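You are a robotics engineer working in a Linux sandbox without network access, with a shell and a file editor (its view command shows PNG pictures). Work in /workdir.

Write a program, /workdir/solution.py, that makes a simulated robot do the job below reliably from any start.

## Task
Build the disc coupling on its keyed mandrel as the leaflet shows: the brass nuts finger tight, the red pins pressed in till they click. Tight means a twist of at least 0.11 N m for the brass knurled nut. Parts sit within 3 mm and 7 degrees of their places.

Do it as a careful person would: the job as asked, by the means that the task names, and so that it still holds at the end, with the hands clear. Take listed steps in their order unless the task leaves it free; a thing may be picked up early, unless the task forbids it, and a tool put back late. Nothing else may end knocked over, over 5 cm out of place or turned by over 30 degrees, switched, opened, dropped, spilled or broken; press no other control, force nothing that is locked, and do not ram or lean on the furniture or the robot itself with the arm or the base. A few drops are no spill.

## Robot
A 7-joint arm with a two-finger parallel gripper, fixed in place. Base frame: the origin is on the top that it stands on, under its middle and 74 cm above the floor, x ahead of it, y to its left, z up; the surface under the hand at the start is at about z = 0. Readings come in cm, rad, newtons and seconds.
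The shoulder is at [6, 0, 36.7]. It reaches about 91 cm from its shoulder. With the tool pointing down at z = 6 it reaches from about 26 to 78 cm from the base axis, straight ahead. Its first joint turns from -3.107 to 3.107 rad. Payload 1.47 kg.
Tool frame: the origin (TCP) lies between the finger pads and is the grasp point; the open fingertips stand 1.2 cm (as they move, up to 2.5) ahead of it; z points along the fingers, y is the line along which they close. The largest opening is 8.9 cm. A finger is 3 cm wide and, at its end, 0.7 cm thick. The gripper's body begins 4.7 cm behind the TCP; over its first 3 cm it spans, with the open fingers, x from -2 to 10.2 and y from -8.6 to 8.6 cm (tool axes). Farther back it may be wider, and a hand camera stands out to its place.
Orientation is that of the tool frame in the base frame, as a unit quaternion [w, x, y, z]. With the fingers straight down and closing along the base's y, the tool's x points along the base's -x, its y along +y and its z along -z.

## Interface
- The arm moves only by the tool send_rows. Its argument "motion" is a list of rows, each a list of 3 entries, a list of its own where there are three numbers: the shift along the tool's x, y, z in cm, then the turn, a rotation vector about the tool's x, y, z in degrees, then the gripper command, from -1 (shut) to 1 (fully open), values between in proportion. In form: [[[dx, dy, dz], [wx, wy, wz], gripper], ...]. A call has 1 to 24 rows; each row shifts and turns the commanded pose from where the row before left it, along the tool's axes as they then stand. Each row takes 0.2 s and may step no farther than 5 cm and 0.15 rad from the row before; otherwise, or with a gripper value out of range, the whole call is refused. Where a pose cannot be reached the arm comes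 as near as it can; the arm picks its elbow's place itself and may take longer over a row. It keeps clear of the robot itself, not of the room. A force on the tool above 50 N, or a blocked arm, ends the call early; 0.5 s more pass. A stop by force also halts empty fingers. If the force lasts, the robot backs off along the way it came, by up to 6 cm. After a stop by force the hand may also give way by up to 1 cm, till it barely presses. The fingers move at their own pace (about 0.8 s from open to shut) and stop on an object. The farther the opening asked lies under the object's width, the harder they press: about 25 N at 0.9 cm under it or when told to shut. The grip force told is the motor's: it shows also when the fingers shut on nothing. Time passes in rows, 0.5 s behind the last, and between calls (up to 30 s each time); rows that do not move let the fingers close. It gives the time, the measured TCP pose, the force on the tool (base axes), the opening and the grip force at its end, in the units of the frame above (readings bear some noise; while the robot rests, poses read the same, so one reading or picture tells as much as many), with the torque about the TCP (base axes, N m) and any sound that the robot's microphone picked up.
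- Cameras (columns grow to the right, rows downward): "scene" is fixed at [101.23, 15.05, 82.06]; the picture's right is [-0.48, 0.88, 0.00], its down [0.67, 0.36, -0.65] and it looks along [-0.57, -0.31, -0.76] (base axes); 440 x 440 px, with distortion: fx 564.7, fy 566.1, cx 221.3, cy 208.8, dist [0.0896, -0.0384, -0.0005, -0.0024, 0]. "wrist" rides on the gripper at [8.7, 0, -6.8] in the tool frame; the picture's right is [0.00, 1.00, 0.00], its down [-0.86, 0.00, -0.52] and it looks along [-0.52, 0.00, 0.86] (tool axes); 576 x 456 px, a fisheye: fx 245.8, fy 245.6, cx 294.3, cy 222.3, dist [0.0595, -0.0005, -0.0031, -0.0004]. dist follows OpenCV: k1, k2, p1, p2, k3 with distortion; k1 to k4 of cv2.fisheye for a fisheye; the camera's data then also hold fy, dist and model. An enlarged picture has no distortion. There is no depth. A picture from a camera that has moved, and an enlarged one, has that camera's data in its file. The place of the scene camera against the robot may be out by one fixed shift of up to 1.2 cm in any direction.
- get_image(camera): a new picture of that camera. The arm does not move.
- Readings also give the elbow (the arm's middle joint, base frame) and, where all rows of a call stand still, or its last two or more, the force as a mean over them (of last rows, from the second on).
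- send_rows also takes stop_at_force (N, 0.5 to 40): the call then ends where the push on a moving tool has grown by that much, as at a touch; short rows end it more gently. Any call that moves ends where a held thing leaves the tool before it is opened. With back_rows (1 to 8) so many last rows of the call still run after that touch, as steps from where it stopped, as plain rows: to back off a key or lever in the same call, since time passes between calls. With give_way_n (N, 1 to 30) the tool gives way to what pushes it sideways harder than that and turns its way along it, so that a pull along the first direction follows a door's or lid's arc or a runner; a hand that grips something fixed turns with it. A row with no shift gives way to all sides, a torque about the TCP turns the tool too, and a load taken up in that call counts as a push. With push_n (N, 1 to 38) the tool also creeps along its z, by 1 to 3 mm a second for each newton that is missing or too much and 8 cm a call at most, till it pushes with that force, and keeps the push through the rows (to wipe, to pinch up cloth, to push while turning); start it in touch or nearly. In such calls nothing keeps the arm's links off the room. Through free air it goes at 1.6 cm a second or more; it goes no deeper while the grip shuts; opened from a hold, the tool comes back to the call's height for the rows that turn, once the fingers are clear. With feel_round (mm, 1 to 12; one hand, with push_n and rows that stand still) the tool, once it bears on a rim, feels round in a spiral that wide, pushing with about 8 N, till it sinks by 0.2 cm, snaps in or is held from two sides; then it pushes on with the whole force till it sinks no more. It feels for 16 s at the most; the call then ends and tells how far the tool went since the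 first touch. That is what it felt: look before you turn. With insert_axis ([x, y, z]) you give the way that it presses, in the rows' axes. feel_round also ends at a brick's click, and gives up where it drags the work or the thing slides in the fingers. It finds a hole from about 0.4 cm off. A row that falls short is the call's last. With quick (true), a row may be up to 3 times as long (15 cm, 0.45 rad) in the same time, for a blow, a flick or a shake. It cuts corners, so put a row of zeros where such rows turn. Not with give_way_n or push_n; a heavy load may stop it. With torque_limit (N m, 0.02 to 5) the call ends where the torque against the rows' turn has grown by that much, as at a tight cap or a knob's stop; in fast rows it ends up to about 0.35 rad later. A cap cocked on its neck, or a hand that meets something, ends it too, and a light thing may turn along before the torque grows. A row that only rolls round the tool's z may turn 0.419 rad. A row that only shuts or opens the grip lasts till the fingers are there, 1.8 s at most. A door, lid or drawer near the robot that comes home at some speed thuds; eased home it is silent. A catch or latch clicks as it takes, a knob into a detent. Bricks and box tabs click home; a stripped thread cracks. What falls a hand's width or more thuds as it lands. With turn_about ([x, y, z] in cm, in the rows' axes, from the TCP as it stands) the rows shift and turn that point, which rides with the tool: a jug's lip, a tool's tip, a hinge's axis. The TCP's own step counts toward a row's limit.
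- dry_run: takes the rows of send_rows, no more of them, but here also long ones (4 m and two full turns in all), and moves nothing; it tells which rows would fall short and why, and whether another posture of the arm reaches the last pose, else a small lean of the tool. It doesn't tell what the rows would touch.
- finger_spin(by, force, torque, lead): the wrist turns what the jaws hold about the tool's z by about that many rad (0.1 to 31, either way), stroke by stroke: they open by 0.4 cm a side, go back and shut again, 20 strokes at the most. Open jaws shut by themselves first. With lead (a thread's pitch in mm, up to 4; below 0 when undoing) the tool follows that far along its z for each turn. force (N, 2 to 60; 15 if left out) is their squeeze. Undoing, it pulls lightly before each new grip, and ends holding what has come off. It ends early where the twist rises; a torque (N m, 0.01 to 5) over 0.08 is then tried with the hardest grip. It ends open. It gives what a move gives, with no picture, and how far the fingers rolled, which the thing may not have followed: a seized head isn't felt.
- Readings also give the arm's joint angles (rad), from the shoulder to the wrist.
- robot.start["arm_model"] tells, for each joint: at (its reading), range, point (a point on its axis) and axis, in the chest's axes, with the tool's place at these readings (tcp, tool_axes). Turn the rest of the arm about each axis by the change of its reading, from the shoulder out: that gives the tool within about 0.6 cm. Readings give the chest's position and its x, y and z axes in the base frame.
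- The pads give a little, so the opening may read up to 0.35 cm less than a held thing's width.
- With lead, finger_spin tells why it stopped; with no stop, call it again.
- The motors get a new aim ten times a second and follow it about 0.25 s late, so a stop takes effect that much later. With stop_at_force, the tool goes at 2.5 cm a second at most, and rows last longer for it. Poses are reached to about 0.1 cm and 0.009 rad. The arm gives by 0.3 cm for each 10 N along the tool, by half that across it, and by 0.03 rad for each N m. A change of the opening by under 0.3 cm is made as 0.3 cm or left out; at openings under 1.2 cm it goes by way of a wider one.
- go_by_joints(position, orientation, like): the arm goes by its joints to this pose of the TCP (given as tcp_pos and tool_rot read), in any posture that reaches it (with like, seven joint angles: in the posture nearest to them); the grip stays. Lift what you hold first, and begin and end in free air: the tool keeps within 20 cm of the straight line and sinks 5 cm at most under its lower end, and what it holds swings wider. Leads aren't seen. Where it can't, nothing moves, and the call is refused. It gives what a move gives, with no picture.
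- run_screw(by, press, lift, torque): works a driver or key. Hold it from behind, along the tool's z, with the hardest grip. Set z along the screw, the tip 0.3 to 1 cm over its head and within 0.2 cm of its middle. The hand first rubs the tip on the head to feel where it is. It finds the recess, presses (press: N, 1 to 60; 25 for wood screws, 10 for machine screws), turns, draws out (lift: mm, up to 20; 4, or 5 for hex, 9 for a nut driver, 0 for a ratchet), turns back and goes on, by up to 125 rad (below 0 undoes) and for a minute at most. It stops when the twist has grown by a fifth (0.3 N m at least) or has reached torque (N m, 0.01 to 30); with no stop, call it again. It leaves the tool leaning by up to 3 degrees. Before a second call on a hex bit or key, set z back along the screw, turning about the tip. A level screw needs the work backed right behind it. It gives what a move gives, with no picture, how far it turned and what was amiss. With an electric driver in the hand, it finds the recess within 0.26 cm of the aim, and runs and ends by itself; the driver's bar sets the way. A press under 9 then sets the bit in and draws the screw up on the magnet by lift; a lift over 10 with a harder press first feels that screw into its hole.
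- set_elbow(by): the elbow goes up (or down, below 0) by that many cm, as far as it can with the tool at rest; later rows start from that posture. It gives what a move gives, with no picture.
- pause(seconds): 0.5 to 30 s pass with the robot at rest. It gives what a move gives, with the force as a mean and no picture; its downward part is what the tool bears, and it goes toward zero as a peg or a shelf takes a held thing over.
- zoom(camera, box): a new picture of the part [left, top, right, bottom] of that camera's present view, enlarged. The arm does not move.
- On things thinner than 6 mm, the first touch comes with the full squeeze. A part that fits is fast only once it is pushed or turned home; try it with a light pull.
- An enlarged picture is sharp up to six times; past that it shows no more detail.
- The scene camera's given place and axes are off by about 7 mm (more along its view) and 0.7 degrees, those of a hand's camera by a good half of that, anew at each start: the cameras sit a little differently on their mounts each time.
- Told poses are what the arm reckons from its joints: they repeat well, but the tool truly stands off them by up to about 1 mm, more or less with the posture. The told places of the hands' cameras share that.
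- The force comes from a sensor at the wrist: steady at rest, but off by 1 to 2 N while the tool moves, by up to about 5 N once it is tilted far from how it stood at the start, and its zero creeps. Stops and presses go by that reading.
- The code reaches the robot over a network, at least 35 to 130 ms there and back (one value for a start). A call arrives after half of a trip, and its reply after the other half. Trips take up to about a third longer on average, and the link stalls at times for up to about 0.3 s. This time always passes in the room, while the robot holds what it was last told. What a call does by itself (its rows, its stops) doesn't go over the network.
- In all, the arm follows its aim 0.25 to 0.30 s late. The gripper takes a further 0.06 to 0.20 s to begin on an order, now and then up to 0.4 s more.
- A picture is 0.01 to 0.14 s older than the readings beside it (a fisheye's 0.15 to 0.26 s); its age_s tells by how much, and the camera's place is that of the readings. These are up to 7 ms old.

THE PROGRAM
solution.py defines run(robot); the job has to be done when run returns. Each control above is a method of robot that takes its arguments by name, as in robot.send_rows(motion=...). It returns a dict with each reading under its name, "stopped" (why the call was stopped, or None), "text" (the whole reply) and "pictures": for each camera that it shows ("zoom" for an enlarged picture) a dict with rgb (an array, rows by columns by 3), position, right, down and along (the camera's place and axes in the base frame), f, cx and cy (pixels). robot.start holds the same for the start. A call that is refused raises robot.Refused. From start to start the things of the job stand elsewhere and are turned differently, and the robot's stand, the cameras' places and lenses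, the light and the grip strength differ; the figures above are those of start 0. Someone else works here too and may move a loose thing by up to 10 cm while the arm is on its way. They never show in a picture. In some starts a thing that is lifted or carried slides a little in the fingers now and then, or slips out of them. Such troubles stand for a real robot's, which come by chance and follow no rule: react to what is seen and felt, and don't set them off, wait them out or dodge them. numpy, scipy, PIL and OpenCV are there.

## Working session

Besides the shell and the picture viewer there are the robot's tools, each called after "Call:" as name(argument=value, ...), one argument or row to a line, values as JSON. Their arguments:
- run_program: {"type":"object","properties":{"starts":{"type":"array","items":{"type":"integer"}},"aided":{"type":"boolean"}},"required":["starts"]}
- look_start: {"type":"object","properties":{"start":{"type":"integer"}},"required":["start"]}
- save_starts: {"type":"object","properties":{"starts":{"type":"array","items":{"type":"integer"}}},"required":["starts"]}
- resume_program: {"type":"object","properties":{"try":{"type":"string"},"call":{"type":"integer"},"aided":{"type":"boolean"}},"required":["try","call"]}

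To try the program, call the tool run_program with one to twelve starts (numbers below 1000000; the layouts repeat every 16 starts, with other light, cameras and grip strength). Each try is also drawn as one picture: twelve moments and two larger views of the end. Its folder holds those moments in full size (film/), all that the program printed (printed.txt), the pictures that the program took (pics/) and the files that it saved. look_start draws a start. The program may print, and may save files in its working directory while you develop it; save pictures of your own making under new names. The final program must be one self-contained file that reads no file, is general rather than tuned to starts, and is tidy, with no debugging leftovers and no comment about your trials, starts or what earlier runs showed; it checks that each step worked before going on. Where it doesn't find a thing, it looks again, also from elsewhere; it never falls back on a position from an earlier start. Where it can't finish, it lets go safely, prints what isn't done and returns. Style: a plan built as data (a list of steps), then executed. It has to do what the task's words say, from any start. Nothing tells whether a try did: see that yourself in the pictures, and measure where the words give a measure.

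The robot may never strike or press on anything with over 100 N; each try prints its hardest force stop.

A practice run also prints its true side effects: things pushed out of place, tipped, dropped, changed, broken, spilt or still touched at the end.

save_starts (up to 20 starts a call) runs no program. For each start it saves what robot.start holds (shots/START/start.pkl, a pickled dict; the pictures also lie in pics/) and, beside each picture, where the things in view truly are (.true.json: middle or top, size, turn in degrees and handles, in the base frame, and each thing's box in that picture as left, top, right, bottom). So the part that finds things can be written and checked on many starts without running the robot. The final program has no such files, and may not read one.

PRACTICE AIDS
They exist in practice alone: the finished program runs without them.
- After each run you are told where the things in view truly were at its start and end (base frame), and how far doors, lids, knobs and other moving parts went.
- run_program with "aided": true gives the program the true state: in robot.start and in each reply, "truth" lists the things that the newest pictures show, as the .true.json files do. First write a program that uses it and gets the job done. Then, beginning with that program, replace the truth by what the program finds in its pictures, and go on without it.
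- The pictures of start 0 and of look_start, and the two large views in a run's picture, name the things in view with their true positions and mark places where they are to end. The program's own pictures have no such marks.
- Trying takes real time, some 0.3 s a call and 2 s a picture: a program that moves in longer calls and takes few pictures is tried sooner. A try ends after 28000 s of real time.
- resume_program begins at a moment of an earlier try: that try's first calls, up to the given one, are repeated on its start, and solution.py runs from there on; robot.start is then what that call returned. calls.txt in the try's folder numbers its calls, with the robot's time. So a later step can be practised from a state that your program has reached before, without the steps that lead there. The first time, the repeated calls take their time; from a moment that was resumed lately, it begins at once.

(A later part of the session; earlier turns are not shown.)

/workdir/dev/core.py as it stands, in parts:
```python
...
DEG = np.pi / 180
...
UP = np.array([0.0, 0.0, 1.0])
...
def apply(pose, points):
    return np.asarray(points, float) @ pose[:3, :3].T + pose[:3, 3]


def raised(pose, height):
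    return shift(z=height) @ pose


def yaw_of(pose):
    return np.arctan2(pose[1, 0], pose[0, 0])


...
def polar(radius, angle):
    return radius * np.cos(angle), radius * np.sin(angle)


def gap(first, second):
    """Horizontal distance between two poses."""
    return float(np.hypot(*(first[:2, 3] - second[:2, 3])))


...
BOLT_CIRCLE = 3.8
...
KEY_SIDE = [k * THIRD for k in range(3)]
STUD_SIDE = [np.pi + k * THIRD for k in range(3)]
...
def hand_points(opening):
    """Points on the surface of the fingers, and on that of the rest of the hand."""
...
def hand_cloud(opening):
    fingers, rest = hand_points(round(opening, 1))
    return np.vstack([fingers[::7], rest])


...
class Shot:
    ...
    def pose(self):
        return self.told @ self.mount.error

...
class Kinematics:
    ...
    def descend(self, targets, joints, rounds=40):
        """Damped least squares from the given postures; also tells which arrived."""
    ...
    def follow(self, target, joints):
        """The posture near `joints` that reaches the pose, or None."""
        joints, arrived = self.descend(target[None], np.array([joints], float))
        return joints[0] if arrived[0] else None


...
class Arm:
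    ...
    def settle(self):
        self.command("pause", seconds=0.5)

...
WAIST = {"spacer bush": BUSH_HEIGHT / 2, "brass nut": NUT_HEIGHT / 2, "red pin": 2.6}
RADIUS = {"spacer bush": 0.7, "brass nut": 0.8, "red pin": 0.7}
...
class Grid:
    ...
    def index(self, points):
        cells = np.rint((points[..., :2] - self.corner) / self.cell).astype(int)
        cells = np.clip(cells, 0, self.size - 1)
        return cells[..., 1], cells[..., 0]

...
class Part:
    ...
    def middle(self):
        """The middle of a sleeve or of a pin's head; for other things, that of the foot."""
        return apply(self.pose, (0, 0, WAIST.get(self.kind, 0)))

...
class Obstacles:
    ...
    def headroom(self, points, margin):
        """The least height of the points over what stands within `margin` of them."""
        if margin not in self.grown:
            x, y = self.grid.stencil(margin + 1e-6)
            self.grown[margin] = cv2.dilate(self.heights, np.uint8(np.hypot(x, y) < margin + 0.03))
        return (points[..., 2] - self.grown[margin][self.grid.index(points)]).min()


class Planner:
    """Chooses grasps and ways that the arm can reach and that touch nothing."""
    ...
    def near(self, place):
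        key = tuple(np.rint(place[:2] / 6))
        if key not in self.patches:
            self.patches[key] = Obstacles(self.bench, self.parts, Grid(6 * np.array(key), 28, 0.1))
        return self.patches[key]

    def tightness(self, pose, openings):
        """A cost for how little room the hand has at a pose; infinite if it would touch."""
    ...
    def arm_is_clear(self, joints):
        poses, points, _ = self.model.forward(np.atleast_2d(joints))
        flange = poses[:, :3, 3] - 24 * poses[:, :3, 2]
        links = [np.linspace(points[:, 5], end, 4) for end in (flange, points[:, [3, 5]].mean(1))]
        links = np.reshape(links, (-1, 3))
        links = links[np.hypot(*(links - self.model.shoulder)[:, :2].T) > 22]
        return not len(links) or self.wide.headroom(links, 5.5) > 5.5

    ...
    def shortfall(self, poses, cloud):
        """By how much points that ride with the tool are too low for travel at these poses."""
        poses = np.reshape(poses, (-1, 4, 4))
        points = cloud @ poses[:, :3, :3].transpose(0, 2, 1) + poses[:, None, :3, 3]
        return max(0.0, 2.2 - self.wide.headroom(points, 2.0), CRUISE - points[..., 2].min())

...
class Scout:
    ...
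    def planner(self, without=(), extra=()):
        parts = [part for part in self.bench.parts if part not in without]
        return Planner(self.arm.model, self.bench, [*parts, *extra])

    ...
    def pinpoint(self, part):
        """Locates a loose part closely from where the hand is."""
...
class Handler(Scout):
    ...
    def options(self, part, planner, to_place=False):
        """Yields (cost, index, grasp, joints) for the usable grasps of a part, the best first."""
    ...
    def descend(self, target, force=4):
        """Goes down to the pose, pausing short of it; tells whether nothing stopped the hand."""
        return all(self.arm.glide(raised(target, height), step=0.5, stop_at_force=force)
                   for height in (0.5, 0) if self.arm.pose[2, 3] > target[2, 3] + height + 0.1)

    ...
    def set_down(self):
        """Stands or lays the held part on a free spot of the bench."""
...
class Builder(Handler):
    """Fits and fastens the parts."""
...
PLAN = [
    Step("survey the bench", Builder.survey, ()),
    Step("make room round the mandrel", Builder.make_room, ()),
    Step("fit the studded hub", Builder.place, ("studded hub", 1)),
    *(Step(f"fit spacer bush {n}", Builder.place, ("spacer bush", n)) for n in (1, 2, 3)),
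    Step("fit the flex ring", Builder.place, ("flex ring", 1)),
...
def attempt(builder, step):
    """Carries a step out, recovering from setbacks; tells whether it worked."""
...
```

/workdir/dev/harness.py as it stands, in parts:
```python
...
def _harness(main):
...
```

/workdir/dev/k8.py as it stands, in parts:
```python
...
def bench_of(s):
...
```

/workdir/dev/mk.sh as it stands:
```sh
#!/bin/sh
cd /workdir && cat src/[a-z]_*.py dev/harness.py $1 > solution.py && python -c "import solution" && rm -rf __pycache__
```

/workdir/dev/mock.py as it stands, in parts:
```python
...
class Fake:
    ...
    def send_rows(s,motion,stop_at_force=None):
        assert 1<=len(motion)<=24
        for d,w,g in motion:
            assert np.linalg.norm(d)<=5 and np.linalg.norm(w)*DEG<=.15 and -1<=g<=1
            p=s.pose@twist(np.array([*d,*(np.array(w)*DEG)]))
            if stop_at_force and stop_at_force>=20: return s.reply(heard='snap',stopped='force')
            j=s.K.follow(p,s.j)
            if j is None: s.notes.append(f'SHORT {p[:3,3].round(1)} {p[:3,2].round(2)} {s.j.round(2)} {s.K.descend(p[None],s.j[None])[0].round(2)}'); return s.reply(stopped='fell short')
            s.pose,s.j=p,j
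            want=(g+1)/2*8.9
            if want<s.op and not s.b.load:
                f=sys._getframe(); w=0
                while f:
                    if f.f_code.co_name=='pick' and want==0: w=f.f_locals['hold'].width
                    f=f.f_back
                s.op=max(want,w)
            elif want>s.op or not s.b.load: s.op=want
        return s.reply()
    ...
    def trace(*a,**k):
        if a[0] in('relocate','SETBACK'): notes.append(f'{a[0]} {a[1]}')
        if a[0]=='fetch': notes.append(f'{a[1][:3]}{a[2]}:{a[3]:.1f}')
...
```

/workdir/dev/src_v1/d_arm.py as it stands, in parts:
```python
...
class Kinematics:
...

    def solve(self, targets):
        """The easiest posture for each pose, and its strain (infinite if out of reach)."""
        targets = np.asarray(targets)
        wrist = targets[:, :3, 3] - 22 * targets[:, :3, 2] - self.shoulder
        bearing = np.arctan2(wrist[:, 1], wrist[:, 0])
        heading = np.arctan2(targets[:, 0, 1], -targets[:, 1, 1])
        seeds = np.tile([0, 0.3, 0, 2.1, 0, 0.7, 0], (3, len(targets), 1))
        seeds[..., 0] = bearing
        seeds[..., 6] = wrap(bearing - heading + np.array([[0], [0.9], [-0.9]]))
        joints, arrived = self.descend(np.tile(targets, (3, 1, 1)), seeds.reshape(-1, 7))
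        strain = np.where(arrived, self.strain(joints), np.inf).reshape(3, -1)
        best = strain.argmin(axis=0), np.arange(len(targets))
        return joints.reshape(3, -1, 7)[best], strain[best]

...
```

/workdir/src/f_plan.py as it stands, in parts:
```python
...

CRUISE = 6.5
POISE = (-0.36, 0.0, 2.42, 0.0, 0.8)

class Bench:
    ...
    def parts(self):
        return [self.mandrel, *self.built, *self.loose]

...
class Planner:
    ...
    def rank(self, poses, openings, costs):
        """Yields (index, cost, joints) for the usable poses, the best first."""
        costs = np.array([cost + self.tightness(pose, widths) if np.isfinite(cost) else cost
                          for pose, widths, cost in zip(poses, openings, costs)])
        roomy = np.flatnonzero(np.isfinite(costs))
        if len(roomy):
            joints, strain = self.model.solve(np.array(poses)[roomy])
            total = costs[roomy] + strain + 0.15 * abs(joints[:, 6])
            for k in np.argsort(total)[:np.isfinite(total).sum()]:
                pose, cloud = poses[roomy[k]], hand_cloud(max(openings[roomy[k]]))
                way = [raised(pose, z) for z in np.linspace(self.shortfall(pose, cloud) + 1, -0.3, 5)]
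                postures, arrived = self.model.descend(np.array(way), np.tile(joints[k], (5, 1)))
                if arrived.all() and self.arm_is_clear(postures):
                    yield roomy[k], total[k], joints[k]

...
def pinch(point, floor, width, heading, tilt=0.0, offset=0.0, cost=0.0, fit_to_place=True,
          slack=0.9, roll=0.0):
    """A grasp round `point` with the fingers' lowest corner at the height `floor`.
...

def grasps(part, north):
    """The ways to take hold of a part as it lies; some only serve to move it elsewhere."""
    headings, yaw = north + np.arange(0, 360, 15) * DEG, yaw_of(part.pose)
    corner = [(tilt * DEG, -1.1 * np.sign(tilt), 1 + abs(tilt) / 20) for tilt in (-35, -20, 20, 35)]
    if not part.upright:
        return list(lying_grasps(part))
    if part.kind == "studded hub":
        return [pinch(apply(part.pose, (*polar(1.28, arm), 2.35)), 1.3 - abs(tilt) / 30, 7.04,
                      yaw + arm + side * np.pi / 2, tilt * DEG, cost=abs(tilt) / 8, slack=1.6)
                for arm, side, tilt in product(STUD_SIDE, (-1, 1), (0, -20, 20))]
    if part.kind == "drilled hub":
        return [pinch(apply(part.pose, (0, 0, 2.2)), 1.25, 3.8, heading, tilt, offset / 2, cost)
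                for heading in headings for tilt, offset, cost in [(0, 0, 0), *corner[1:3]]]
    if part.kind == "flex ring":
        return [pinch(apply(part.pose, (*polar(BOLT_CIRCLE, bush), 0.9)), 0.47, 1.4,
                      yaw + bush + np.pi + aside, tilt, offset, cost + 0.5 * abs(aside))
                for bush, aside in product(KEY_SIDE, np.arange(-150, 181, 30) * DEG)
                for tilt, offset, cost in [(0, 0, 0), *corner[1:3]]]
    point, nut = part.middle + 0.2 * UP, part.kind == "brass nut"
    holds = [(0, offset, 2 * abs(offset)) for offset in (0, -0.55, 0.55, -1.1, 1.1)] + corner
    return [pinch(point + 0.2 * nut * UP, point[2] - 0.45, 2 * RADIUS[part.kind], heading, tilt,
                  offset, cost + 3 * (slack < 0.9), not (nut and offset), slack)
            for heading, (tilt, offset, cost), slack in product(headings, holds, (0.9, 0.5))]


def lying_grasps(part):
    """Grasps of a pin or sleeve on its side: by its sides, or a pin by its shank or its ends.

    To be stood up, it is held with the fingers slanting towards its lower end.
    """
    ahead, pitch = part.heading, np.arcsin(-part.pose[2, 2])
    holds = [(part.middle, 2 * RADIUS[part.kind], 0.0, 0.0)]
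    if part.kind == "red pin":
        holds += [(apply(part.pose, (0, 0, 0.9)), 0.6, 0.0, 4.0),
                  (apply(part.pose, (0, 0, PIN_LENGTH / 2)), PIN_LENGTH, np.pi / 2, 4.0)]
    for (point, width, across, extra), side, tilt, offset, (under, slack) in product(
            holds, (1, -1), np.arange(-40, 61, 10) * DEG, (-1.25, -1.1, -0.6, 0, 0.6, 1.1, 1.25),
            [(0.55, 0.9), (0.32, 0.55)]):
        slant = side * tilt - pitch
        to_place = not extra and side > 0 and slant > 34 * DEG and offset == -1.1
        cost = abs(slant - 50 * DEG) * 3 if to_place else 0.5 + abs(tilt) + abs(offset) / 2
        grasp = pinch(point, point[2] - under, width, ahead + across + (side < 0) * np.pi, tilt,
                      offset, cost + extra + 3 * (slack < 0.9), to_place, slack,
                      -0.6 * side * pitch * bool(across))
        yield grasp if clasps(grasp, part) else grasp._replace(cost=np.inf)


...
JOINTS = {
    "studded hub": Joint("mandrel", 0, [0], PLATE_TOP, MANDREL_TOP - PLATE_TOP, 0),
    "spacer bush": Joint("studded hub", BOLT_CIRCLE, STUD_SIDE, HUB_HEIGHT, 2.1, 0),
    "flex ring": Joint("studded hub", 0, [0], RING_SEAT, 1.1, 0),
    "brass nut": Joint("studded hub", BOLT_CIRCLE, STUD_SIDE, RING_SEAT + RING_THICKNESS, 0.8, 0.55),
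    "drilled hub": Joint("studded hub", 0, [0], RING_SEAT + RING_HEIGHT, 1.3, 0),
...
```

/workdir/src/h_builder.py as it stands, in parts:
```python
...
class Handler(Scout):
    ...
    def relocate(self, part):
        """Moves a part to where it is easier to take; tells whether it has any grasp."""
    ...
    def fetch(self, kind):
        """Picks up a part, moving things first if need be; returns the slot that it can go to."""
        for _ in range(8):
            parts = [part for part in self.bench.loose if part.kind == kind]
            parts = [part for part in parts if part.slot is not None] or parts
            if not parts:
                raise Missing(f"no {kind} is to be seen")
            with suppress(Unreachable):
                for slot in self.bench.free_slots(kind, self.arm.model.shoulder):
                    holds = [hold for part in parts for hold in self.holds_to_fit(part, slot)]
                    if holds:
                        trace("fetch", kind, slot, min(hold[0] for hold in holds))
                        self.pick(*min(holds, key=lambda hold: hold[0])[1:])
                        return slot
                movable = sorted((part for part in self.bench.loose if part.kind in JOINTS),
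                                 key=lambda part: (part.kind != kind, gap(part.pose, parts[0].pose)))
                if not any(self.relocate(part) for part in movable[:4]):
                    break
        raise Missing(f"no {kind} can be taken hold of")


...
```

View /workdir/pics/a.png

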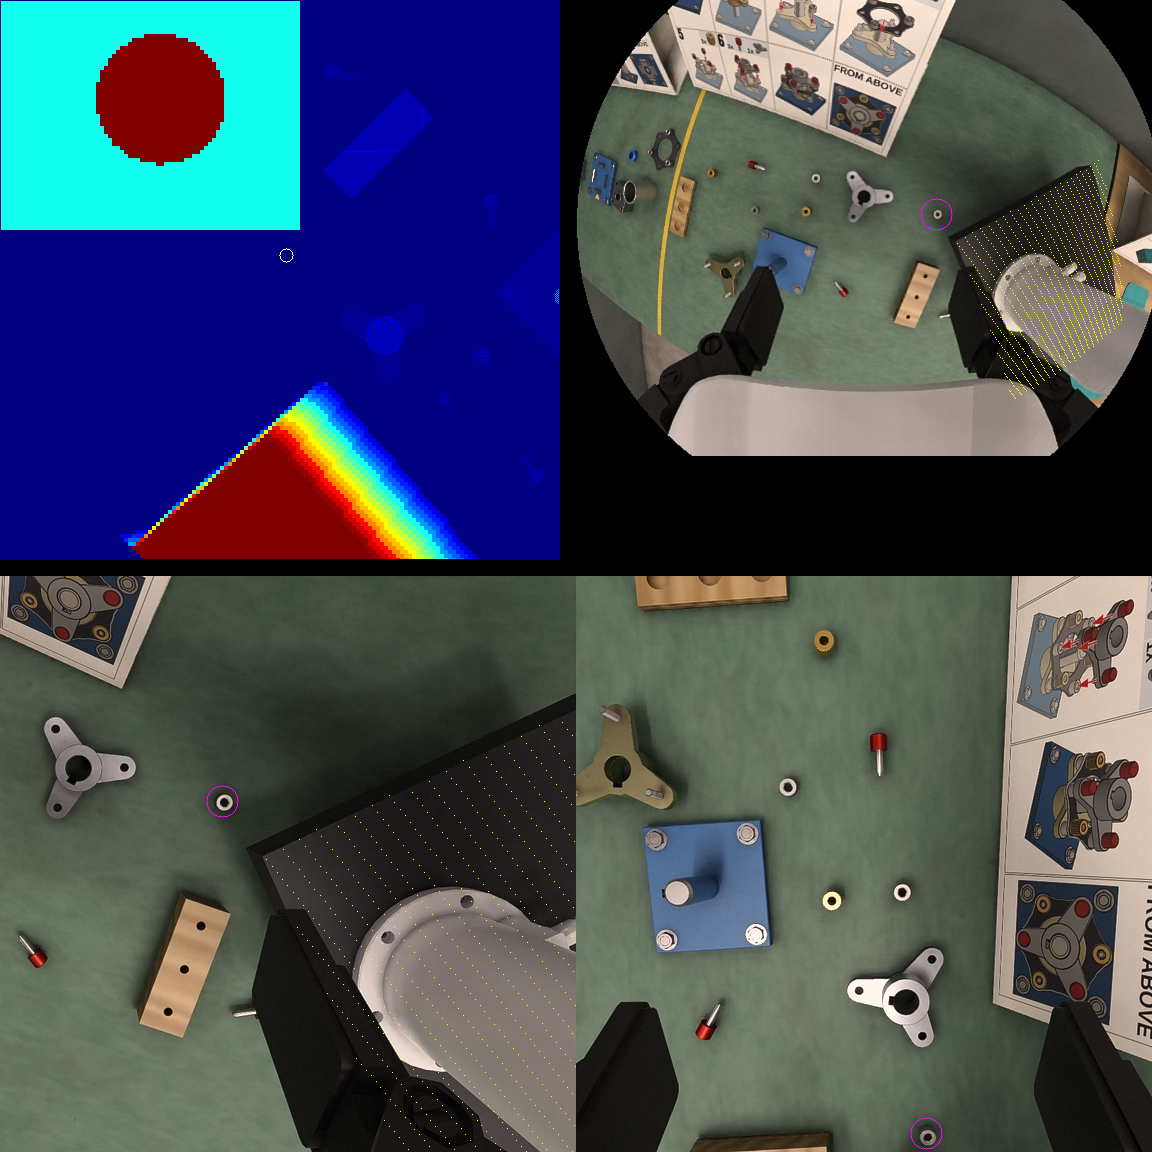

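```bash
cd /workdir; python - <<'EOF'
def sub(path, old, new):
    s=open(path).read(); assert s.count(old)==1, (path, old, s.count(old)); open(path,'w').write(s.replace(old,new))
s=open('src/f_plan.py').read()
a=s.index('def grasps(part, north)'); b=s.index('def lying_grasps')
s=s[:a]+'''def grasps(part, north):
    """The ways to take hold of a part as it lies; some only serve to move it elsewhere."""
    headings, yaw = north + np.arange(0, 360, 15) * DEG, yaw_of(part.pose)
    leaning = [(side * tilt * DEG, -side * offset, 1 + tilt / 20)
               for tilt, offset in ((10, 0.2), (20, 0.7), (20, 1.1), (35, 1.1)) for side in (-1, 1)]
    if not part.upright:
        return list(lying_grasps(part))
    if part.kind == "studded hub":
        return [pinch(apply(part.pose, (*polar(1.28, arm), 2.35)), 1.3 - abs(tilt) / 30, 7.04,
                      yaw + arm + side * np.pi / 2, tilt * DEG, cost=abs(tilt) / 8, slack=1.6)
                for arm, side, tilt in product(STUD_SIDE, (-1, 1), (0, -10, 10, -20, 20))]
    if part.kind == "drilled hub":
        return [pinch(apply(part.pose, (0, 0, 2.2)), 1.25, 3.8, heading, tilt, offset, cost)
                for heading in headings for tilt, offset, cost in [(0, 0, 0), *leaning[:4]]]
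    if part.kind == "flex ring":
        return [pinch(apply(part.pose, (*polar(BOLT_CIRCLE, bush), 0.9)), 0.47, 1.4,
                      yaw + bush + np.pi + aside, tilt, offset, cost + 0.5 * abs(aside))
                for bush, aside in product(KEY_SIDE, np.arange(-150, 181, 30) * DEG)
                for tilt, offset, cost in [(0, 0, 0), *leaning[:6]]]
    point, nut = part.middle + 0.2 * UP, part.kind == "brass nut"
    holds = [(0, offset, 2 * abs(offset)) for offset in (0, -0.55, 0.55, -1.1, 1.1)] + leaning
    return [pinch(point + 0.2 * nut * UP, point[2] - 0.45, 2 * RADIUS[part.kind], heading, tilt,
                  offset, cost + 3 * (slack < 0.9), not (nut and offset), slack)
            for heading, (tilt, offset, cost), slack in product(headings, holds, (0.9, 0.5))]


'''+s[b:]
open('src/f_plan.py','w').write(s)
sub('src/h_builder.py','''                movable = sorted((part for part in self.bench.loose if part.kind in JOINTS),
                                 key=lambda part: (part.kind != kind, gap(part.pose, parts[0].pose)))
                if not any(self.relocate(part) for part in movable[:4]):
''','''                in_the_way = [other for other in self.bench.loose
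                              if other.kind in JOINTS and 0 < gap(other.pose, parts[0].pose) < 9]
                if not any(self.relocate(part) for part in parts + in_the_way):
''')
sub('dev/mock.py',"if j is None: s.notes.append(f'SHORT","if j is None:\n                s.K.high+=.06; j=s.K.follow(p,s.j); s.K.high-=.06\n            if j is None: s.notes.append(f'SHORT")
EOF
cd dev; time python mock.py | cut -c1-500
```

```text
0 41s calls 426 stu0:1.0 spa0:2.1 spa1:2.3 spa2:5.2 fle0:0.2 bra0:0.1 bra1:1.8 relocate brass nut bra2:0.0 dri0:0.4 relocate red pin red0:1.8 relocate red pin red2:1.6 relocate red pin red1:1.4
1 33s calls 368 stu0:0.8 spa0:2.1 spa1:2.1 spa2:4.4 fle0:0.2 bra0:0.1 bra1:0.1 bra2:1.0 dri0:0.3 red0:3.2 red2:4.2 relocate red pin red1:1.6
2 32s calls 365 relocate spacer bush stu0:0.9 spa0:2.2 spa1:2.0 spa2:2.0 fle0:0.1 bra0:0.2 bra1:0.1 bra2:0.9 dri0:0.5 red0:1.3 red2:2.3 red1:4.5
3 40s calls 410 relocate spacer bush stu0:0.8 spa0:2.1 spa1:2.2 spa2:3.8 fle0:0.1 bra0:0.2 bra1:0.4 bra2:3.1 dri0:0.3 red0:3.6 relocate red pin red2:1.4 relocate red pin red1:2.0
4 30s calls 366 stu0:0.7 spa0:2.1 spa1:2.0 spa2:2.7 fle0:0.7 bra0:0.2 bra1:0.1 bra2:0.4 dri0:0.2 red0:1.1 red2:1.5 relocate red pin red1:1.7
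5 28s calls 368 stu0:1.0 spa0:2.1 spa1:2.0 spa2:2.3 fle0:0.1 bra0:0.2 bra1:0.0 bra2:0.1 dri0:0.4 red0:2.3 red2:3.5 relocate red pin red1:2.1
6 35s calls 411 stu0:1.1 spa0:2.1 spa2:2.1 spa1:2.8 fle0:0.3 bra0:0.2 bra2:0.2 bra1:0.1 dri0:1.6 red0:1.2 relocate red pin red2:1.6 red1:1.4 relocate red pin red2:1.0
7 34s calls 409 stu0:0.8 spa0:2.2 spa1:2.0 spa2:4.6 fle0:0.2 bra0:0.2 bra1:0.0 bra2:0.2 dri0:0.1 relocate red pin red0:1.0 relocate red pin red2:1.1 relocate red pin red1:1.3
8 35s calls 403 relocate red pin stu0:0.8 spa2:2.1 spa1:2.0 spa0:2.1 fle0:0.2 bra2:0.1 bra1:0.2 bra0:0.9 dri0:0.7 red2:1.7 relocate red pin red0:1.4 relocate red pin red1:2.4
9 25s calls 357 stu0:0.9 spa0:2.1 spa1:2.1 spa2:2.9 DRY spa2:4.2 fle0:0.1 bra0:0.2 bra1:0.2 bra2:0.3 dri0:0.4 red0:1.7 red2:2.1 red1:5.2
10 30s calls 406 stu0:0.8 spa2:2.1 spa1:2.2 spa0:4.0 fle0:0.1 bra2:0.2 bra1:0.2 relocate brass nut bra0:0.1 dri0:0.2 red2:2.3 relocate red pin red0:0.9 relocate red pin red1:2.0
fit spacer bush 3: the arm cannot get there
fit spacer bush 3: the arm cannot get there
fit spacer bush 3: the arm cannot get there
fit spacer bush 3: the arm cannot get there
fit spacer bush 3: the arm cannot get there
Not done: fit spacer bush 3, fit the flex ring, start brass nut 1, tighten brass nut 1, start brass nut 2, tighten brass nut 2, start brass nut 3, tighten brass nut 3, fit the drilled hub, insert red pin 1, press red pin 1, insert red pin 2, press red pin 2, insert red pin 3, press red pin 3
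11 31s calls 114 stu0:0.9 spa0:2.1 spa1:2.0 spa2:5.6 SHORT [ 12.6 -15.8   7.1] [ 0.    0.17 -0.98] [-2.99 -0.11  2.04  3.06  0.86  0.26 -0.25] [[-2.99 -0.01  1.88  3.1   0.42  0.22  0.04]] SHORT [ 12.6 -15.8   7.1] [ 0.    0.17 -0.98] [-2.99 -0.11  2.04  3.06  0.86  0.26 -0.25] [[-2.99 -0.01  1.88  3.1   0.42  0.22  0.04]] SHORT [ 12.6 -15.8   7.1] [ 0.    0.17 -0.98] [-2.99 -0.11  2.04  3.06  0.86  0.26 -0.25] [[-2.99 -0.01  1.88  3.1   0.42  0.22  0.04]] SHORT [ 12.6 -15.8   7.1] [ 0.    0.17 
12 29s calls 364 stu0:0.9 spa0:2.5 spa1:3.9 spa2:4.3 fle0:0.2 bra0:0.1 bra1:0.0 bra2:0.2 dri0:0.1 red0:2.2 red2:4.1 relocate red pin red1:1.7
13 28s calls 391 relocate red pin stu0:0.9 spa0:2.2 spa1:2.3 spa2:2.5 fle0:0.2 bra0:0.2 bra1:0.1 bra2:0.9 dri0:0.4 red0:1.5 red2:2.3 relocate red pin red1:1.9
14 34s calls 406 relocate red pin relocate red pin relocate red pin stu0:0.9 spa0:2.2 spa1:2.0 spa2:2.2 fle0:0.2 bra0:0.2 bra1:0.0 bra2:0.2 dri0:0.1 red0:0.9 red2:1.4 red1:1.9
15 38s calls 427 relocate spacer bush relocate red pin stu0:0.9 spa0:2.1 spa2:2.0 spa1:2.0 fle0:0.2 bra0:0.2 bra2:0.3 bra1:0.6 dri0:0.3 red0:1.3 relocate red pin red1:0.9 relocate red pin red2:1.6
real	4m27.153s
user	8m38.775s
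sys	0m4.861s
```

```bash
cd /workdir; python - <<'EOF'
def sub(path, old, new):
    s=open(path).read(); assert s.count(old)==1, (path, old, s.count(old)); open(path,'w').write(s.replace(old,new))
sub('src/f_plan.py','''            total = costs[roomy] + strain + 0.15 * abs(joints[:, 6])
''','''            reach = np.hypot(*self.model.wrist(np.array(poses)[roomy])[:, :2].T)
            total = (costs[roomy] + strain + 0.15 * abs(joints[:, 6])
                     + 0.8 * np.clip(FOLDED_REACH - reach, 0, None))
''')
sub('src/f_plan.py','CRUISE = 6.5\n','CRUISE, FOLDED_REACH = 6.5, 24\n')
sub('src/d_arm.py','''        wrist = targets[:, :3, 3] - 22 * targets[:, :3, 2] - self.shoulder
        bearing = np.arctan2(wrist[:, 1], wrist[:, 0])
''','''        bearing = np.arctan2(*self.wrist(targets)[:, 1::-1].T)
''')
sub('src/d_arm.py','''    def solve(self, targets):''','''    def wrist(self, poses):
        """Where the wrist is, from the shoulder, for each tool pose."""
        return poses[:, :3, 3] - 22 * poses[:, :3, 2] - self.shoulder

    def solve(self, targets):''')
EOF
cd dev; time python mock.py 11 9 12 5 | cut -c1-500
```

```text
fit spacer bush 3: the arm cannot get there
fit spacer bush 3: the arm cannot get there
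fit spacer bush 3: the arm cannot get there
fit spacer bush 3: the arm cannot get there
fit spacer bush 3: the arm cannot get there
Not done: fit spacer bush 3, fit the flex ring, start brass nut 1, tighten brass nut 1, start brass nut 2, tighten brass nut 2, start brass nut 3, tighten brass nut 3, fit the drilled hub, insert red pin 1, press red pin 1, insert red pin 2, press red pin 2, insert red pin 3, press red pin 3
11 35s calls 115 stu0:0.9 spa0:2.1 spa1:2.0 relocate spacer bush relocate spacer bush SHORT [ 12.6 -15.8   7.1] [ 0.    0.17 -0.98] [-2.99 -0.11  2.04  3.06  0.86  0.26 -0.25] [[-2.99 -0.01  1.88  3.1   0.42  0.22  0.04]] SHORT [ 12.6 -15.8   7.1] [ 0.    0.17 -0.98] [-2.99 -0.11  2.04  3.06  0.86  0.26 -0.25] [[-2.99 -0.01  1.88  3.1   0.42  0.22  0.04]] SHORT [ 12.6 -15.8   7.1] [ 0.    0.17 -0.98] [-2.99 -0.11  2.04  3.06  0.86  0.26 -0.25] [[-2.99 -0.01  1.88  3.1   0.42  0.22  0.04]] SHORT 
9 28s calls 374 stu0:0.9 spa0:2.1 spa1:2.1 spa2:4.2 fle0:0.1 bra0:0.2 bra1:0.2 bra2:0.3 dri0:0.4 red0:1.7 red2:2.1 relocate red pin red1:2.3
12 31s calls 365 stu0:0.9 spa0:2.5 spa1:3.9 spa2:4.4 fle0:0.2 bra0:0.1 bra1:0.0 bra2:0.2 dri0:0.1 red0:2.2 red2:4.1 relocate red pin red1:1.7
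5 30s calls 369 stu0:1.0 spa0:2.1 spa1:2.0 spa2:2.3 fle0:0.1 bra0:0.2 bra1:0.0 bra2:0.1 dri0:0.4 red0:2.3 red2:3.5 relocate red pin red1:2.1
real	1m5.480s
user	2m2.428s
sys	0m1.789s
```

```bash
cd /workdir/dev; cat > k19.py <<'EOF'
from load import *
from k8 import bench_of
b,K=bench_of(11)
part=min([p for p in b.loose if p.kind=='spacer bush'],key=lambda p:np.hypot(*(p.middle[:2]-[12.6,-16.2])))
P=Planner(K,b,[p for p in b.parts if p is not part]); G=grasps(part,yaw_of(b.mandrel.pose))
O=P.near(part.middle)
for g in G:
    if g.pose[1,2]>.1 and abs(g.pose[0,2])<.1 and g.opening>2.2:
        f,r=(apply(g.pose,c) for c in hand_points(2.3))
        j,s=K.solve([g.pose]); cloud=hand_cloud(g.opening); h=P.shortfall(g.pose,cloud)
        way=[raised(g.pose,z) for z in np.linspace(h+1,-.3,5)]
        print(g.pose[:3,2].round(2),g.pose[:3,0].round(1),round(g.cost,1),O.headroom(f,.2).round(2),O.headroom(r,.6).round(2),P.tightness(g.pose,(g.width,g.opening)),s.round(1),j.round(1)[0],round(h,1),K.descend(np.array(way),np.tile(j,(5,1)))[1]*1,P.arm_is_clear(j))
EOF
python k19.py
```

```text
[ 0.09  0.15 -0.98] [0.5 0.9 0.2] 1.5 -9.24 -5.61 inf [1.9] [ 0.1  0.5 -0.9  2.9  1.7  0.6  2.7] 11.8 [1 0 0 1 1] True
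[ 0.04  0.17 -0.98] [0.3 1.  0.2] 1.5 0.23 -2.05 inf [1.5] [-0.1  0.4 -0.7  2.9  1.6  0.4  2.6] 11.6 [1 1 1 1 1] True
[ 0.09  0.33 -0.94] [0.2 0.9 0.3] 2.0 -8.73 -1.46 inf [1.4] [-0.3  0.4 -0.7  2.9  1.2  0.6  2.7] 11.6 [1 1 1 1 1] True
[ 0.09  0.33 -0.94] [0.2 0.9 0.3] 2.0 -8.92 -5.28 inf [1.4] [-0.3  0.4 -0.7  2.9  1.2  0.6  2.7] 11.6 [1 1 1 1 1] True
[ 0.    0.17 -0.98] [0.  1.  0.2] 1.5 0.23 0.77 2.0 [0.9] [-0.9  0.3 -0.   2.9  1.3  0.1  2.5] 11.6 [1 1 1 1 1] True
[ 0.    0.34 -0.94] [0.  0.9 0.3] 2.0 0.23 1.9 0.7 [1.3] [-0.7  0.3 -0.3  2.9  0.8  0.4  2.8] 11.3 [1 1 1 1 1] True
[ 0.    0.34 -0.94] [0.  0.9 0.3] 2.0 -8.73 1.9 inf [1.3] [-0.7  0.3 -0.3  2.9  0.8  0.4  2.8] 11.6 [1 1 1 1 1] True
[ 0.    0.57 -0.82] [0.  0.8 0.6] 2.8 0.23 -0.01 inf [1.] [-1.7  0.4  0.3  2.7 -0.1  0.6 -2.9] 11.3 [1 1 1 1 1] False
[-0.04  0.17 -0.98] [-0.3  1.   0.2] 1.5 0.23 -1.9 inf [1.5] [-1.2  0.3  0.2  3.   0.6  0.   2.8] 11.5 [1 1 1 1 1] True
[-0.09  0.33 -0.94] [-0.2  0.9  0.3] 2.0 -8.73 1.9 inf [1.2] [-0.7  0.3 -0.3  2.9  0.6  0.3  2.8] 11.5 [1 1 1 1 1] True
[-0.09  0.33 -0.94] [-0.2  0.9  0.3] 2.0 -8.92 1.9 inf [1.2] [-0.7  0.3 -0.3  2.9  0.6  0.3  2.8] 11.8 [1 1 1 1 1] True
[-0.09  0.15 -0.98] [-0.5  0.9  0.2] 1.5 -9.24 -5.61 inf [1.5] [-1.1  0.3 -0.   3.1  0.2 -0.   2.9] 11.5 [1 1 1 0 1] True
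[ 0.09  0.15 -0.98] [-0.5 -0.9 -0.2] 1.5 -9.24 -5.61 inf [1.] [-1.2  0.3  0.2  2.9  1.6  0.1 -0.5] 11.7 [1 1 1 1 1] True
[ 0.04  0.17 -0.98] [-0.3 -1.  -0.2] 1.5 0.23 -2.02 inf [1.1] [-1.2  0.3  0.2  2.9  1.3  0.1 -0.5] 11.7 [1 1 1 1 1] True
[ 0.09  0.33 -0.94] [-0.2 -0.9 -0.3] 2.0 -8.73 2.81 inf [0.7] [-1.3  0.3  0.1  2.9  0.7  0.3 -0.1] 11.4 [1 1 1 1 1] True
[ 0.09  0.33 -0.94] [-0.2 -0.9 -0.3] 2.0 -8.92 -5.28 inf [0.7] [-1.3  0.3  0.1  2.9  0.7  0.3 -0.1] 11.8 [1 1 1 1 1] True
[ 0.    0.17 -0.98] [-0.  -1.  -0.2] 1.5 0.23 1.82 0.7 [1.2] [-1.3  0.3  0.3  3.   0.9  0.  -0.3] 11.5 [1 1 1 1 1] True
[ 0.    0.34 -0.94] [-0.  -0.9 -0.3] 2.0 0.23 -1.27 inf [0.6] [-1.2  0.3  0.   2.9  0.4  0.3 -0. ] 11.4 [1 1 1 1 1] True
[ 0.    0.34 -0.94] [-0.  -0.9 -0.3] 2.0 -8.73 1.73 inf [0.6] [-1.2  0.3  0.   2.9  0.5  0.3 -0.1] 11.6 [1 1 1 1 1] True
[ 0.    0.57 -0.82] [-0.  -0.8 -0.6] 2.8 0.23 -9.47 inf [0.1] [-1.3  0.4  0.   2.7  0.3  0.6  0. ] 19.2 [1 1 1 1 1] False
[-0.04  0.17 -0.98] [ 0.3 -1.  -0.2] 1.5 0.23 1.82 2.0 [0.9] [-1.3  0.3  0.1  3.1  0.1 -0.   0. ] 11.6 [1 1 1 0 1] True
[-0.09  0.33 -0.94] [ 0.2 -0.9 -0.3] 2.0 -8.73 -1.27 inf [0.5] [-1.2  0.3  0.   2.9  0.2  0.3 -0. ] 11.6 [1 1 1 1 1] True
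[-0.09  0.33 -0.94] [ 0.2 -0.9 -0.3] 2.0 -8.92 1.73 inf [0.5] [-1.2  0.3  0.   2.9  0.2  0.3 -0. ] 11.6 [1 1 1 1 1] True
[-0.09  0.15 -0.98] [ 0.5 -0.9 -0.2] 1.5 -9.24 -5.61 inf [0.9] [-1.1  0.3 -0.1  3.1 -0.1 -0.  -0. ] 11.6 [1 1 1 0 1] True
```

```bash
cd /workdir; cat > dev/t6.py <<'EOF'


def main(robot):
    builder = Builder(robot)
    attempt(builder, PLAN[0])
    trace("STEP", PLAN[1].name, builder=builder)
    attempt(builder, PLAN[1])
    todo = []
    for part in builder.bench.loose:
        if part.kind in WAIST:
            cost = next(builder.options(part, builder.planner([part]), True), [np.inf])[0]
            todo.append((cost + 3 * (part.kind != "red pin"), part))
    for cost, part in sorted(todo, key=lambda t: -t[0])[:3]:
        print("relocating", part.kind, part.middle.round(1), cost)
        for _ in range(3):
            try:
                builder.relocate(part)
                builder.arm.settle()
                builder.pinpoint(part)
                print("now at", part.middle.round(1), part.heading)
                break
            except Setback as s:
                print("setback", s)
                if builder.load:
                    builder.set_down()
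                if part not in builder.bench.loose:
                    break


run = _harness(main)
EOF
sh dev/mk.sh dev/t6.py
```

```text
(no output)
```

Call:
run_program(
  starts=[11,0,14],
  aided=true,
)

```text
start 11: the program ran to its end; ended at 161 s after 111 calls; force stops 0; side effects: coupling spacer is still touched; picture: runs/014_start11/film.png
truly, at the start (base frame, cm): studded hub middle [51.6, -23.3, 2.5], turned -141.0 degrees; bushed flex ring middle [55.5, -51.8, 0.7], turned -52.0 degrees; drilled hub middle [23.1, -23.0, 1.4], turned 125.0 degrees; spacer bush middle [28.2, -29.8, 0.5], turned -6.0 degrees; spacer bush middle [12.6, -15.6, 0.5], turned 164.0 degrees; spacer bush middle [40.7, -30.1, 0.5], turned -40.0 degrees; brass knurled nut middle [32.1, -25.6, 0.8], turned 159.0 degrees; red drive pin middle [36.9, -36.8, 0.7], turned -136.0 degrees; brass knurled nut middle [53.1, -14.2, 0.8], turned -152.0 degrees; red drive pin middle [33.1, -11.1, 0.7], turned -78.0 degrees; brass knurled nut middle [45.7, -40.3, 0.8], turned -121.0 degrees; red drive pin middle [18.1, 2.5, 0.7], turned -16.0 degrees; pin block middle [21.7, -4.4, 1.2], turned 135.0 degrees
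truly, at the end (base frame, cm): studded hub middle [51.6, -23.3, 2.5], turned -141.0 degrees; bushed flex ring middle [55.5, -51.8, 0.7], turned -52.0 degrees; drilled hub middle [23.1, -23.0, 1.4], turned 125.0 degrees; spacer bush middle [28.2, -29.8, 0.5], turned -6.0 degrees; spacer bush middle [12.7, -15.7, 12.6], turned 165.0 degrees; spacer bush middle [40.7, -30.1, 0.5], turned -40.0 degrees; brass knurled nut middle [32.1, -25.6, 0.8], turned 159.0 degrees; red drive pin middle [36.9, -36.8, 0.7], turned -136.0 degrees; brass knurled nut middle [53.1, -14.2, 0.8], turned -152.0 degrees; red drive pin middle [33.1, -11.1, 0.7], turned -78.0 degrees; brass knurled nut middle [45.7, -40.3, 0.8], turned -121.0 degrees; red drive pin middle [43.1, -4.0, 0.7], turned -108.0 degrees; pin block middle [21.7, -4.4, 1.2], turned 135.0 degrees; leaflet middle [22.5, -50.2, 13.3], turned 130.0 degrees
relocating red pin [17.1  2.7  0.7] inf
now at [44.1 -4.3  0.7] 2.8748782777088513
relocating spacer bush [ 12.7 -15.7   0.5] 8.746599766861912
setback the hand cannot get over the spacer bush that way
setback the hand cannot get over the spacer bush that way
setback the arm cannot get there
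Traceback (most recent call last):
  File "solution.py", line 2103, in main
    builder.relocate(part)
    ~~~~~~~~~~~~~~~~^^^^^^
  File "solution.py", line 1749, in relocate
    self.set_down()
    ~~~~~~~~~~~~~^^
  File "solution.py", line 1734, in set_down
    part, pose = self.load, self.go_to_any(self.parking(self.planner()))
                            ~~~~~~~~~~~~~~^^^^^^^^^^^^^^^^^^^^^^^^^^^^^^
  File "solution.py", line 1463, in go_to_any
    raise Refusal("the arm cannot get there")
<run_path>.Refusal: the arm cannot get there

During handling of the above exception, another exception occurred:

Traceback (most recent call last):
  File "solution.py", line 2064, in run
    main(logged)
    ~~~~^^^^^^^^
  File "solution.py", line 2111, in main
    builder.set_down()
    ~~~~~~~~~~~~~~~~^^
  File "solution.py", line 1734, in set_down
    part, pose = self.load, self.go_to_any(self.parking(self.planner()))
                            ~~~~~~~~~~~~~~^^^^^^^^^^^^^^^^^^^^^^^^^^^^^^
  File "solution.py", line 1463, in go_to_any
    raise Refusal("the arm cannot get there")
<run_path>.Refusal: the arm cannot get there

cpu 43.4 calls 112

start 0: the program ran to its end; ended at 169 s after 118 calls; force stops 0; side effects: none; picture: runs/014_start0/film.png
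truly, at the start (base frame, cm): studded hub middle [63.6, -8.5, 2.5], turned 88.0 degrees; bushed flex ring middle [57.0, -25.6, 0.7], turned -80.0 degrees; drilled hub middle [47.5, -6.1, 1.4], turned 27.0 degrees; spacer bush middle [42.7, -32.2, 0.5], turned 118.0 degrees; spacer bush middle [44.6, 3.2, 0.5], turned -95.0 degrees; spacer bush middle [42.3, -21.0, 0.5], turned 80.0 degrees; brass knurled nut middle [76.4, -12.6, 0.8], turned -104.0 degrees; red drive pin middle [32.2, -26.3, 0.7], turned 155.0 degrees; brass knurled nut middle [70.0, -35.3, 0.8], turned 101.0 degrees; red drive pin middle [25.3, -21.2, 0.7], turned 12.0 degrees; brass knurled nut middle [56.0, -3.0, 0.8], turned -37.0 degrees; red drive pin middle [37.1, -23.4, 0.7], turned 121.0 degrees; nut block middle [71.5, -17.8, 0.5], turned -180.0 degrees; pin block middle [23.2, -28.3, 1.2], turned -170.0 degrees
truly, at the end (base frame, cm): studded hub middle [63.6, -8.5, 2.5], turned 88.0 degrees; bushed flex ring middle [57.0, -25.6, 0.7], turned -80.0 degrees; drilled hub middle [47.5, -6.1, 1.4], turned 27.0 degrees; spacer bush middle [42.7, -32.2, 0.5], turned 118.0 degrees; spacer bush middle [44.6, 3.2, 0.5], turned -95.0 degrees; spacer bush middle [42.3, -21.0, 0.5], turned 80.0 degrees; brass knurled nut middle [76.4, -12.6, 0.8], turned -104.0 degrees; red drive pin middle [33.6, -25.8, 0.7], turned -85.0 degrees; brass knurled nut middle [70.0, -35.3, 0.8], turned 101.0 degrees; red drive pin middle [33.4, -16.3, 0.7], turned 42.0 degrees; brass knurled nut middle [56.0, -3.0, 0.8], turned -37.0 degrees; red drive pin middle [52.9, 6.2, 0.7], turned 63.0 degrees; pin block middle [23.2, -28.3, 1.2], turned -170.0 degrees; leaflet middle [38.2, -49.0, 13.3], turned -174.0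 degrees; nut block middle [71.5, -17.8, 0.5], turned -180.0 degrees
relocating red pin [ 37.7 -24.3   0.7] inf
now at [53.9  5.8  0.7] 2.640431097320318
relocating red pin [ 31.7 -27.2   0.7] inf
now at [ 34.7 -25.8   0.7] -3.0507303145278466
relocating red pin [ 25.6 -22.2   0.7] inf
now at [ 34.2 -17.1   0.7] 2.2960212760395704
cpu 28.4 calls 119

start 14: the program ran to its end; ended at 180 s after 120 calls; force stops 0; side effects: coupling pin is still touched; picture: runs/014_start14/film.png
truly, at the start (base frame, cm): studded hub middle [31.9, -40.0, 2.5], turned -159.0 degrees; bushed flex ring middle [46.8, -55.9, 0.7], turned 57.0 degrees; drilled hub middle [29.7, -17.5, 1.4], turned 125.0 degrees; spacer bush middle [51.5, -33.7, 0.5], turned 171.0 degrees; spacer bush middle [45.8, -43.3, 0.5], turned -26.0 degrees; spacer bush middle [17.9, -29.9, 0.5], turned 142.0 degrees; brass knurled nut middle [47.9, -37.9, 0.8], turned -150.0 degrees; red drive pin middle [33.0, -28.6, 0.7], turned 32.0 degrees; brass knurled nut middle [44.9, -36.0, 0.8], turned 147.0 degrees; red drive pin middle [47.1, -30.9, 0.7], turned -129.0 degrees; brass knurled nut middle [46.2, -19.6, 0.8], turned 45.0 degrees; red drive pin middle [44.4, -23.5, 1.2], turned 37.0 degrees; leaflet middle [11.5, -46.0, 13.3], turned 138.0 degrees; pin block middle [21.7, -11.5, 1.2], turned 135.0 degrees
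truly, at the end (base frame, cm): studded hub middle [31.9, -40.0, 2.5], turned -159.0 degrees; bushed flex ring middle [46.8, -55.9, 0.7], turned 57.0 degrees; drilled hub middle [29.7, -17.5, 1.4], turned 125.0 degrees; spacer bush middle [51.5, -33.7, 0.5], turned 171.0 degrees; spacer bush middle [45.8, -43.3, 0.5], turned -26.0 degrees; spacer bush middle [17.8, -29.8, 0.5], turned 142.0 degrees; brass knurled nut middle [47.9, -37.9, 0.8], turned -150.0 degrees; red drive pin middle [55.9, -25.8, 0.7], turned 152.0 degrees; brass knurled nut middle [44.9, -36.0, 0.8], turned 147.0 degrees; red drive pin middle [55.8, -16.1, 0.7], turned 80.0 degrees; brass knurled nut middle [46.2, -19.6, 0.8], turned 45.0 degrees; red drive pin middle [19.1, -29.9, 0.8], turned -166.0 degrees; leaflet middle [11.5, -46.0, 13.3], turned 138.0 degrees; pin block middle [21.7, -11.5, 1.2], turned 135.0 degrees; nut block middle [55.7, -45.4, 0.5], turned 135.0 degrees
make room round the mandrel: the arm cannot get there
make room round the mandrel: the arm cannot get there
make room round the mandrel: the arm cannot get there
make room round the mandrel: the arm cannot get there
make room round the mandrel: the arm cannot get there
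relocating spacer bush [ 17.8 -29.9   0.5] 3.179414216756053
setback the hand met something over the spacer bush
Traceback (most recent call last):
  File "solution.py", line 2103, in main
    builder.relocate(part)
    ~~~~~~~~~~~~~~~~^^^^^^
  File "solution.py", line 1748, in relocate
    self.pick(part, index, joints)
    ~~~~~~~~~^^^^^^^^^^^^^^^^^^^^^
  File "solution.py", line 1693, in pick
    raise Missing(f"the hand met something over the {part.kind}")
<run_path>.Missing: the hand met something over the spacer bush

During handling of the above exception, another exception occurred:

Traceback (most recent call last):
  File "solution.py", line 2064, in run
    main(logged)
    ~~~~^^^^^^^^
  File "solution.py", line 2111, in main
    builder.set_down()
    ~~~~~~~~~~~~~~~~^^
  File "solution.py", line 1734, in set_down
    part, pose = self.load, self.go_to_any(self.parking(self.planner()))
                            ~~~~~~~~~~~~~~^^^^^^^^^^^^^^^^^^^^^^^^^^^^^^
  File "solution.py", line 1463, in go_to_any
    raise Refusal("the arm cannot get there")
<run_path>.Refusal: the arm cannot get there

cpu 38.7 calls 121
```

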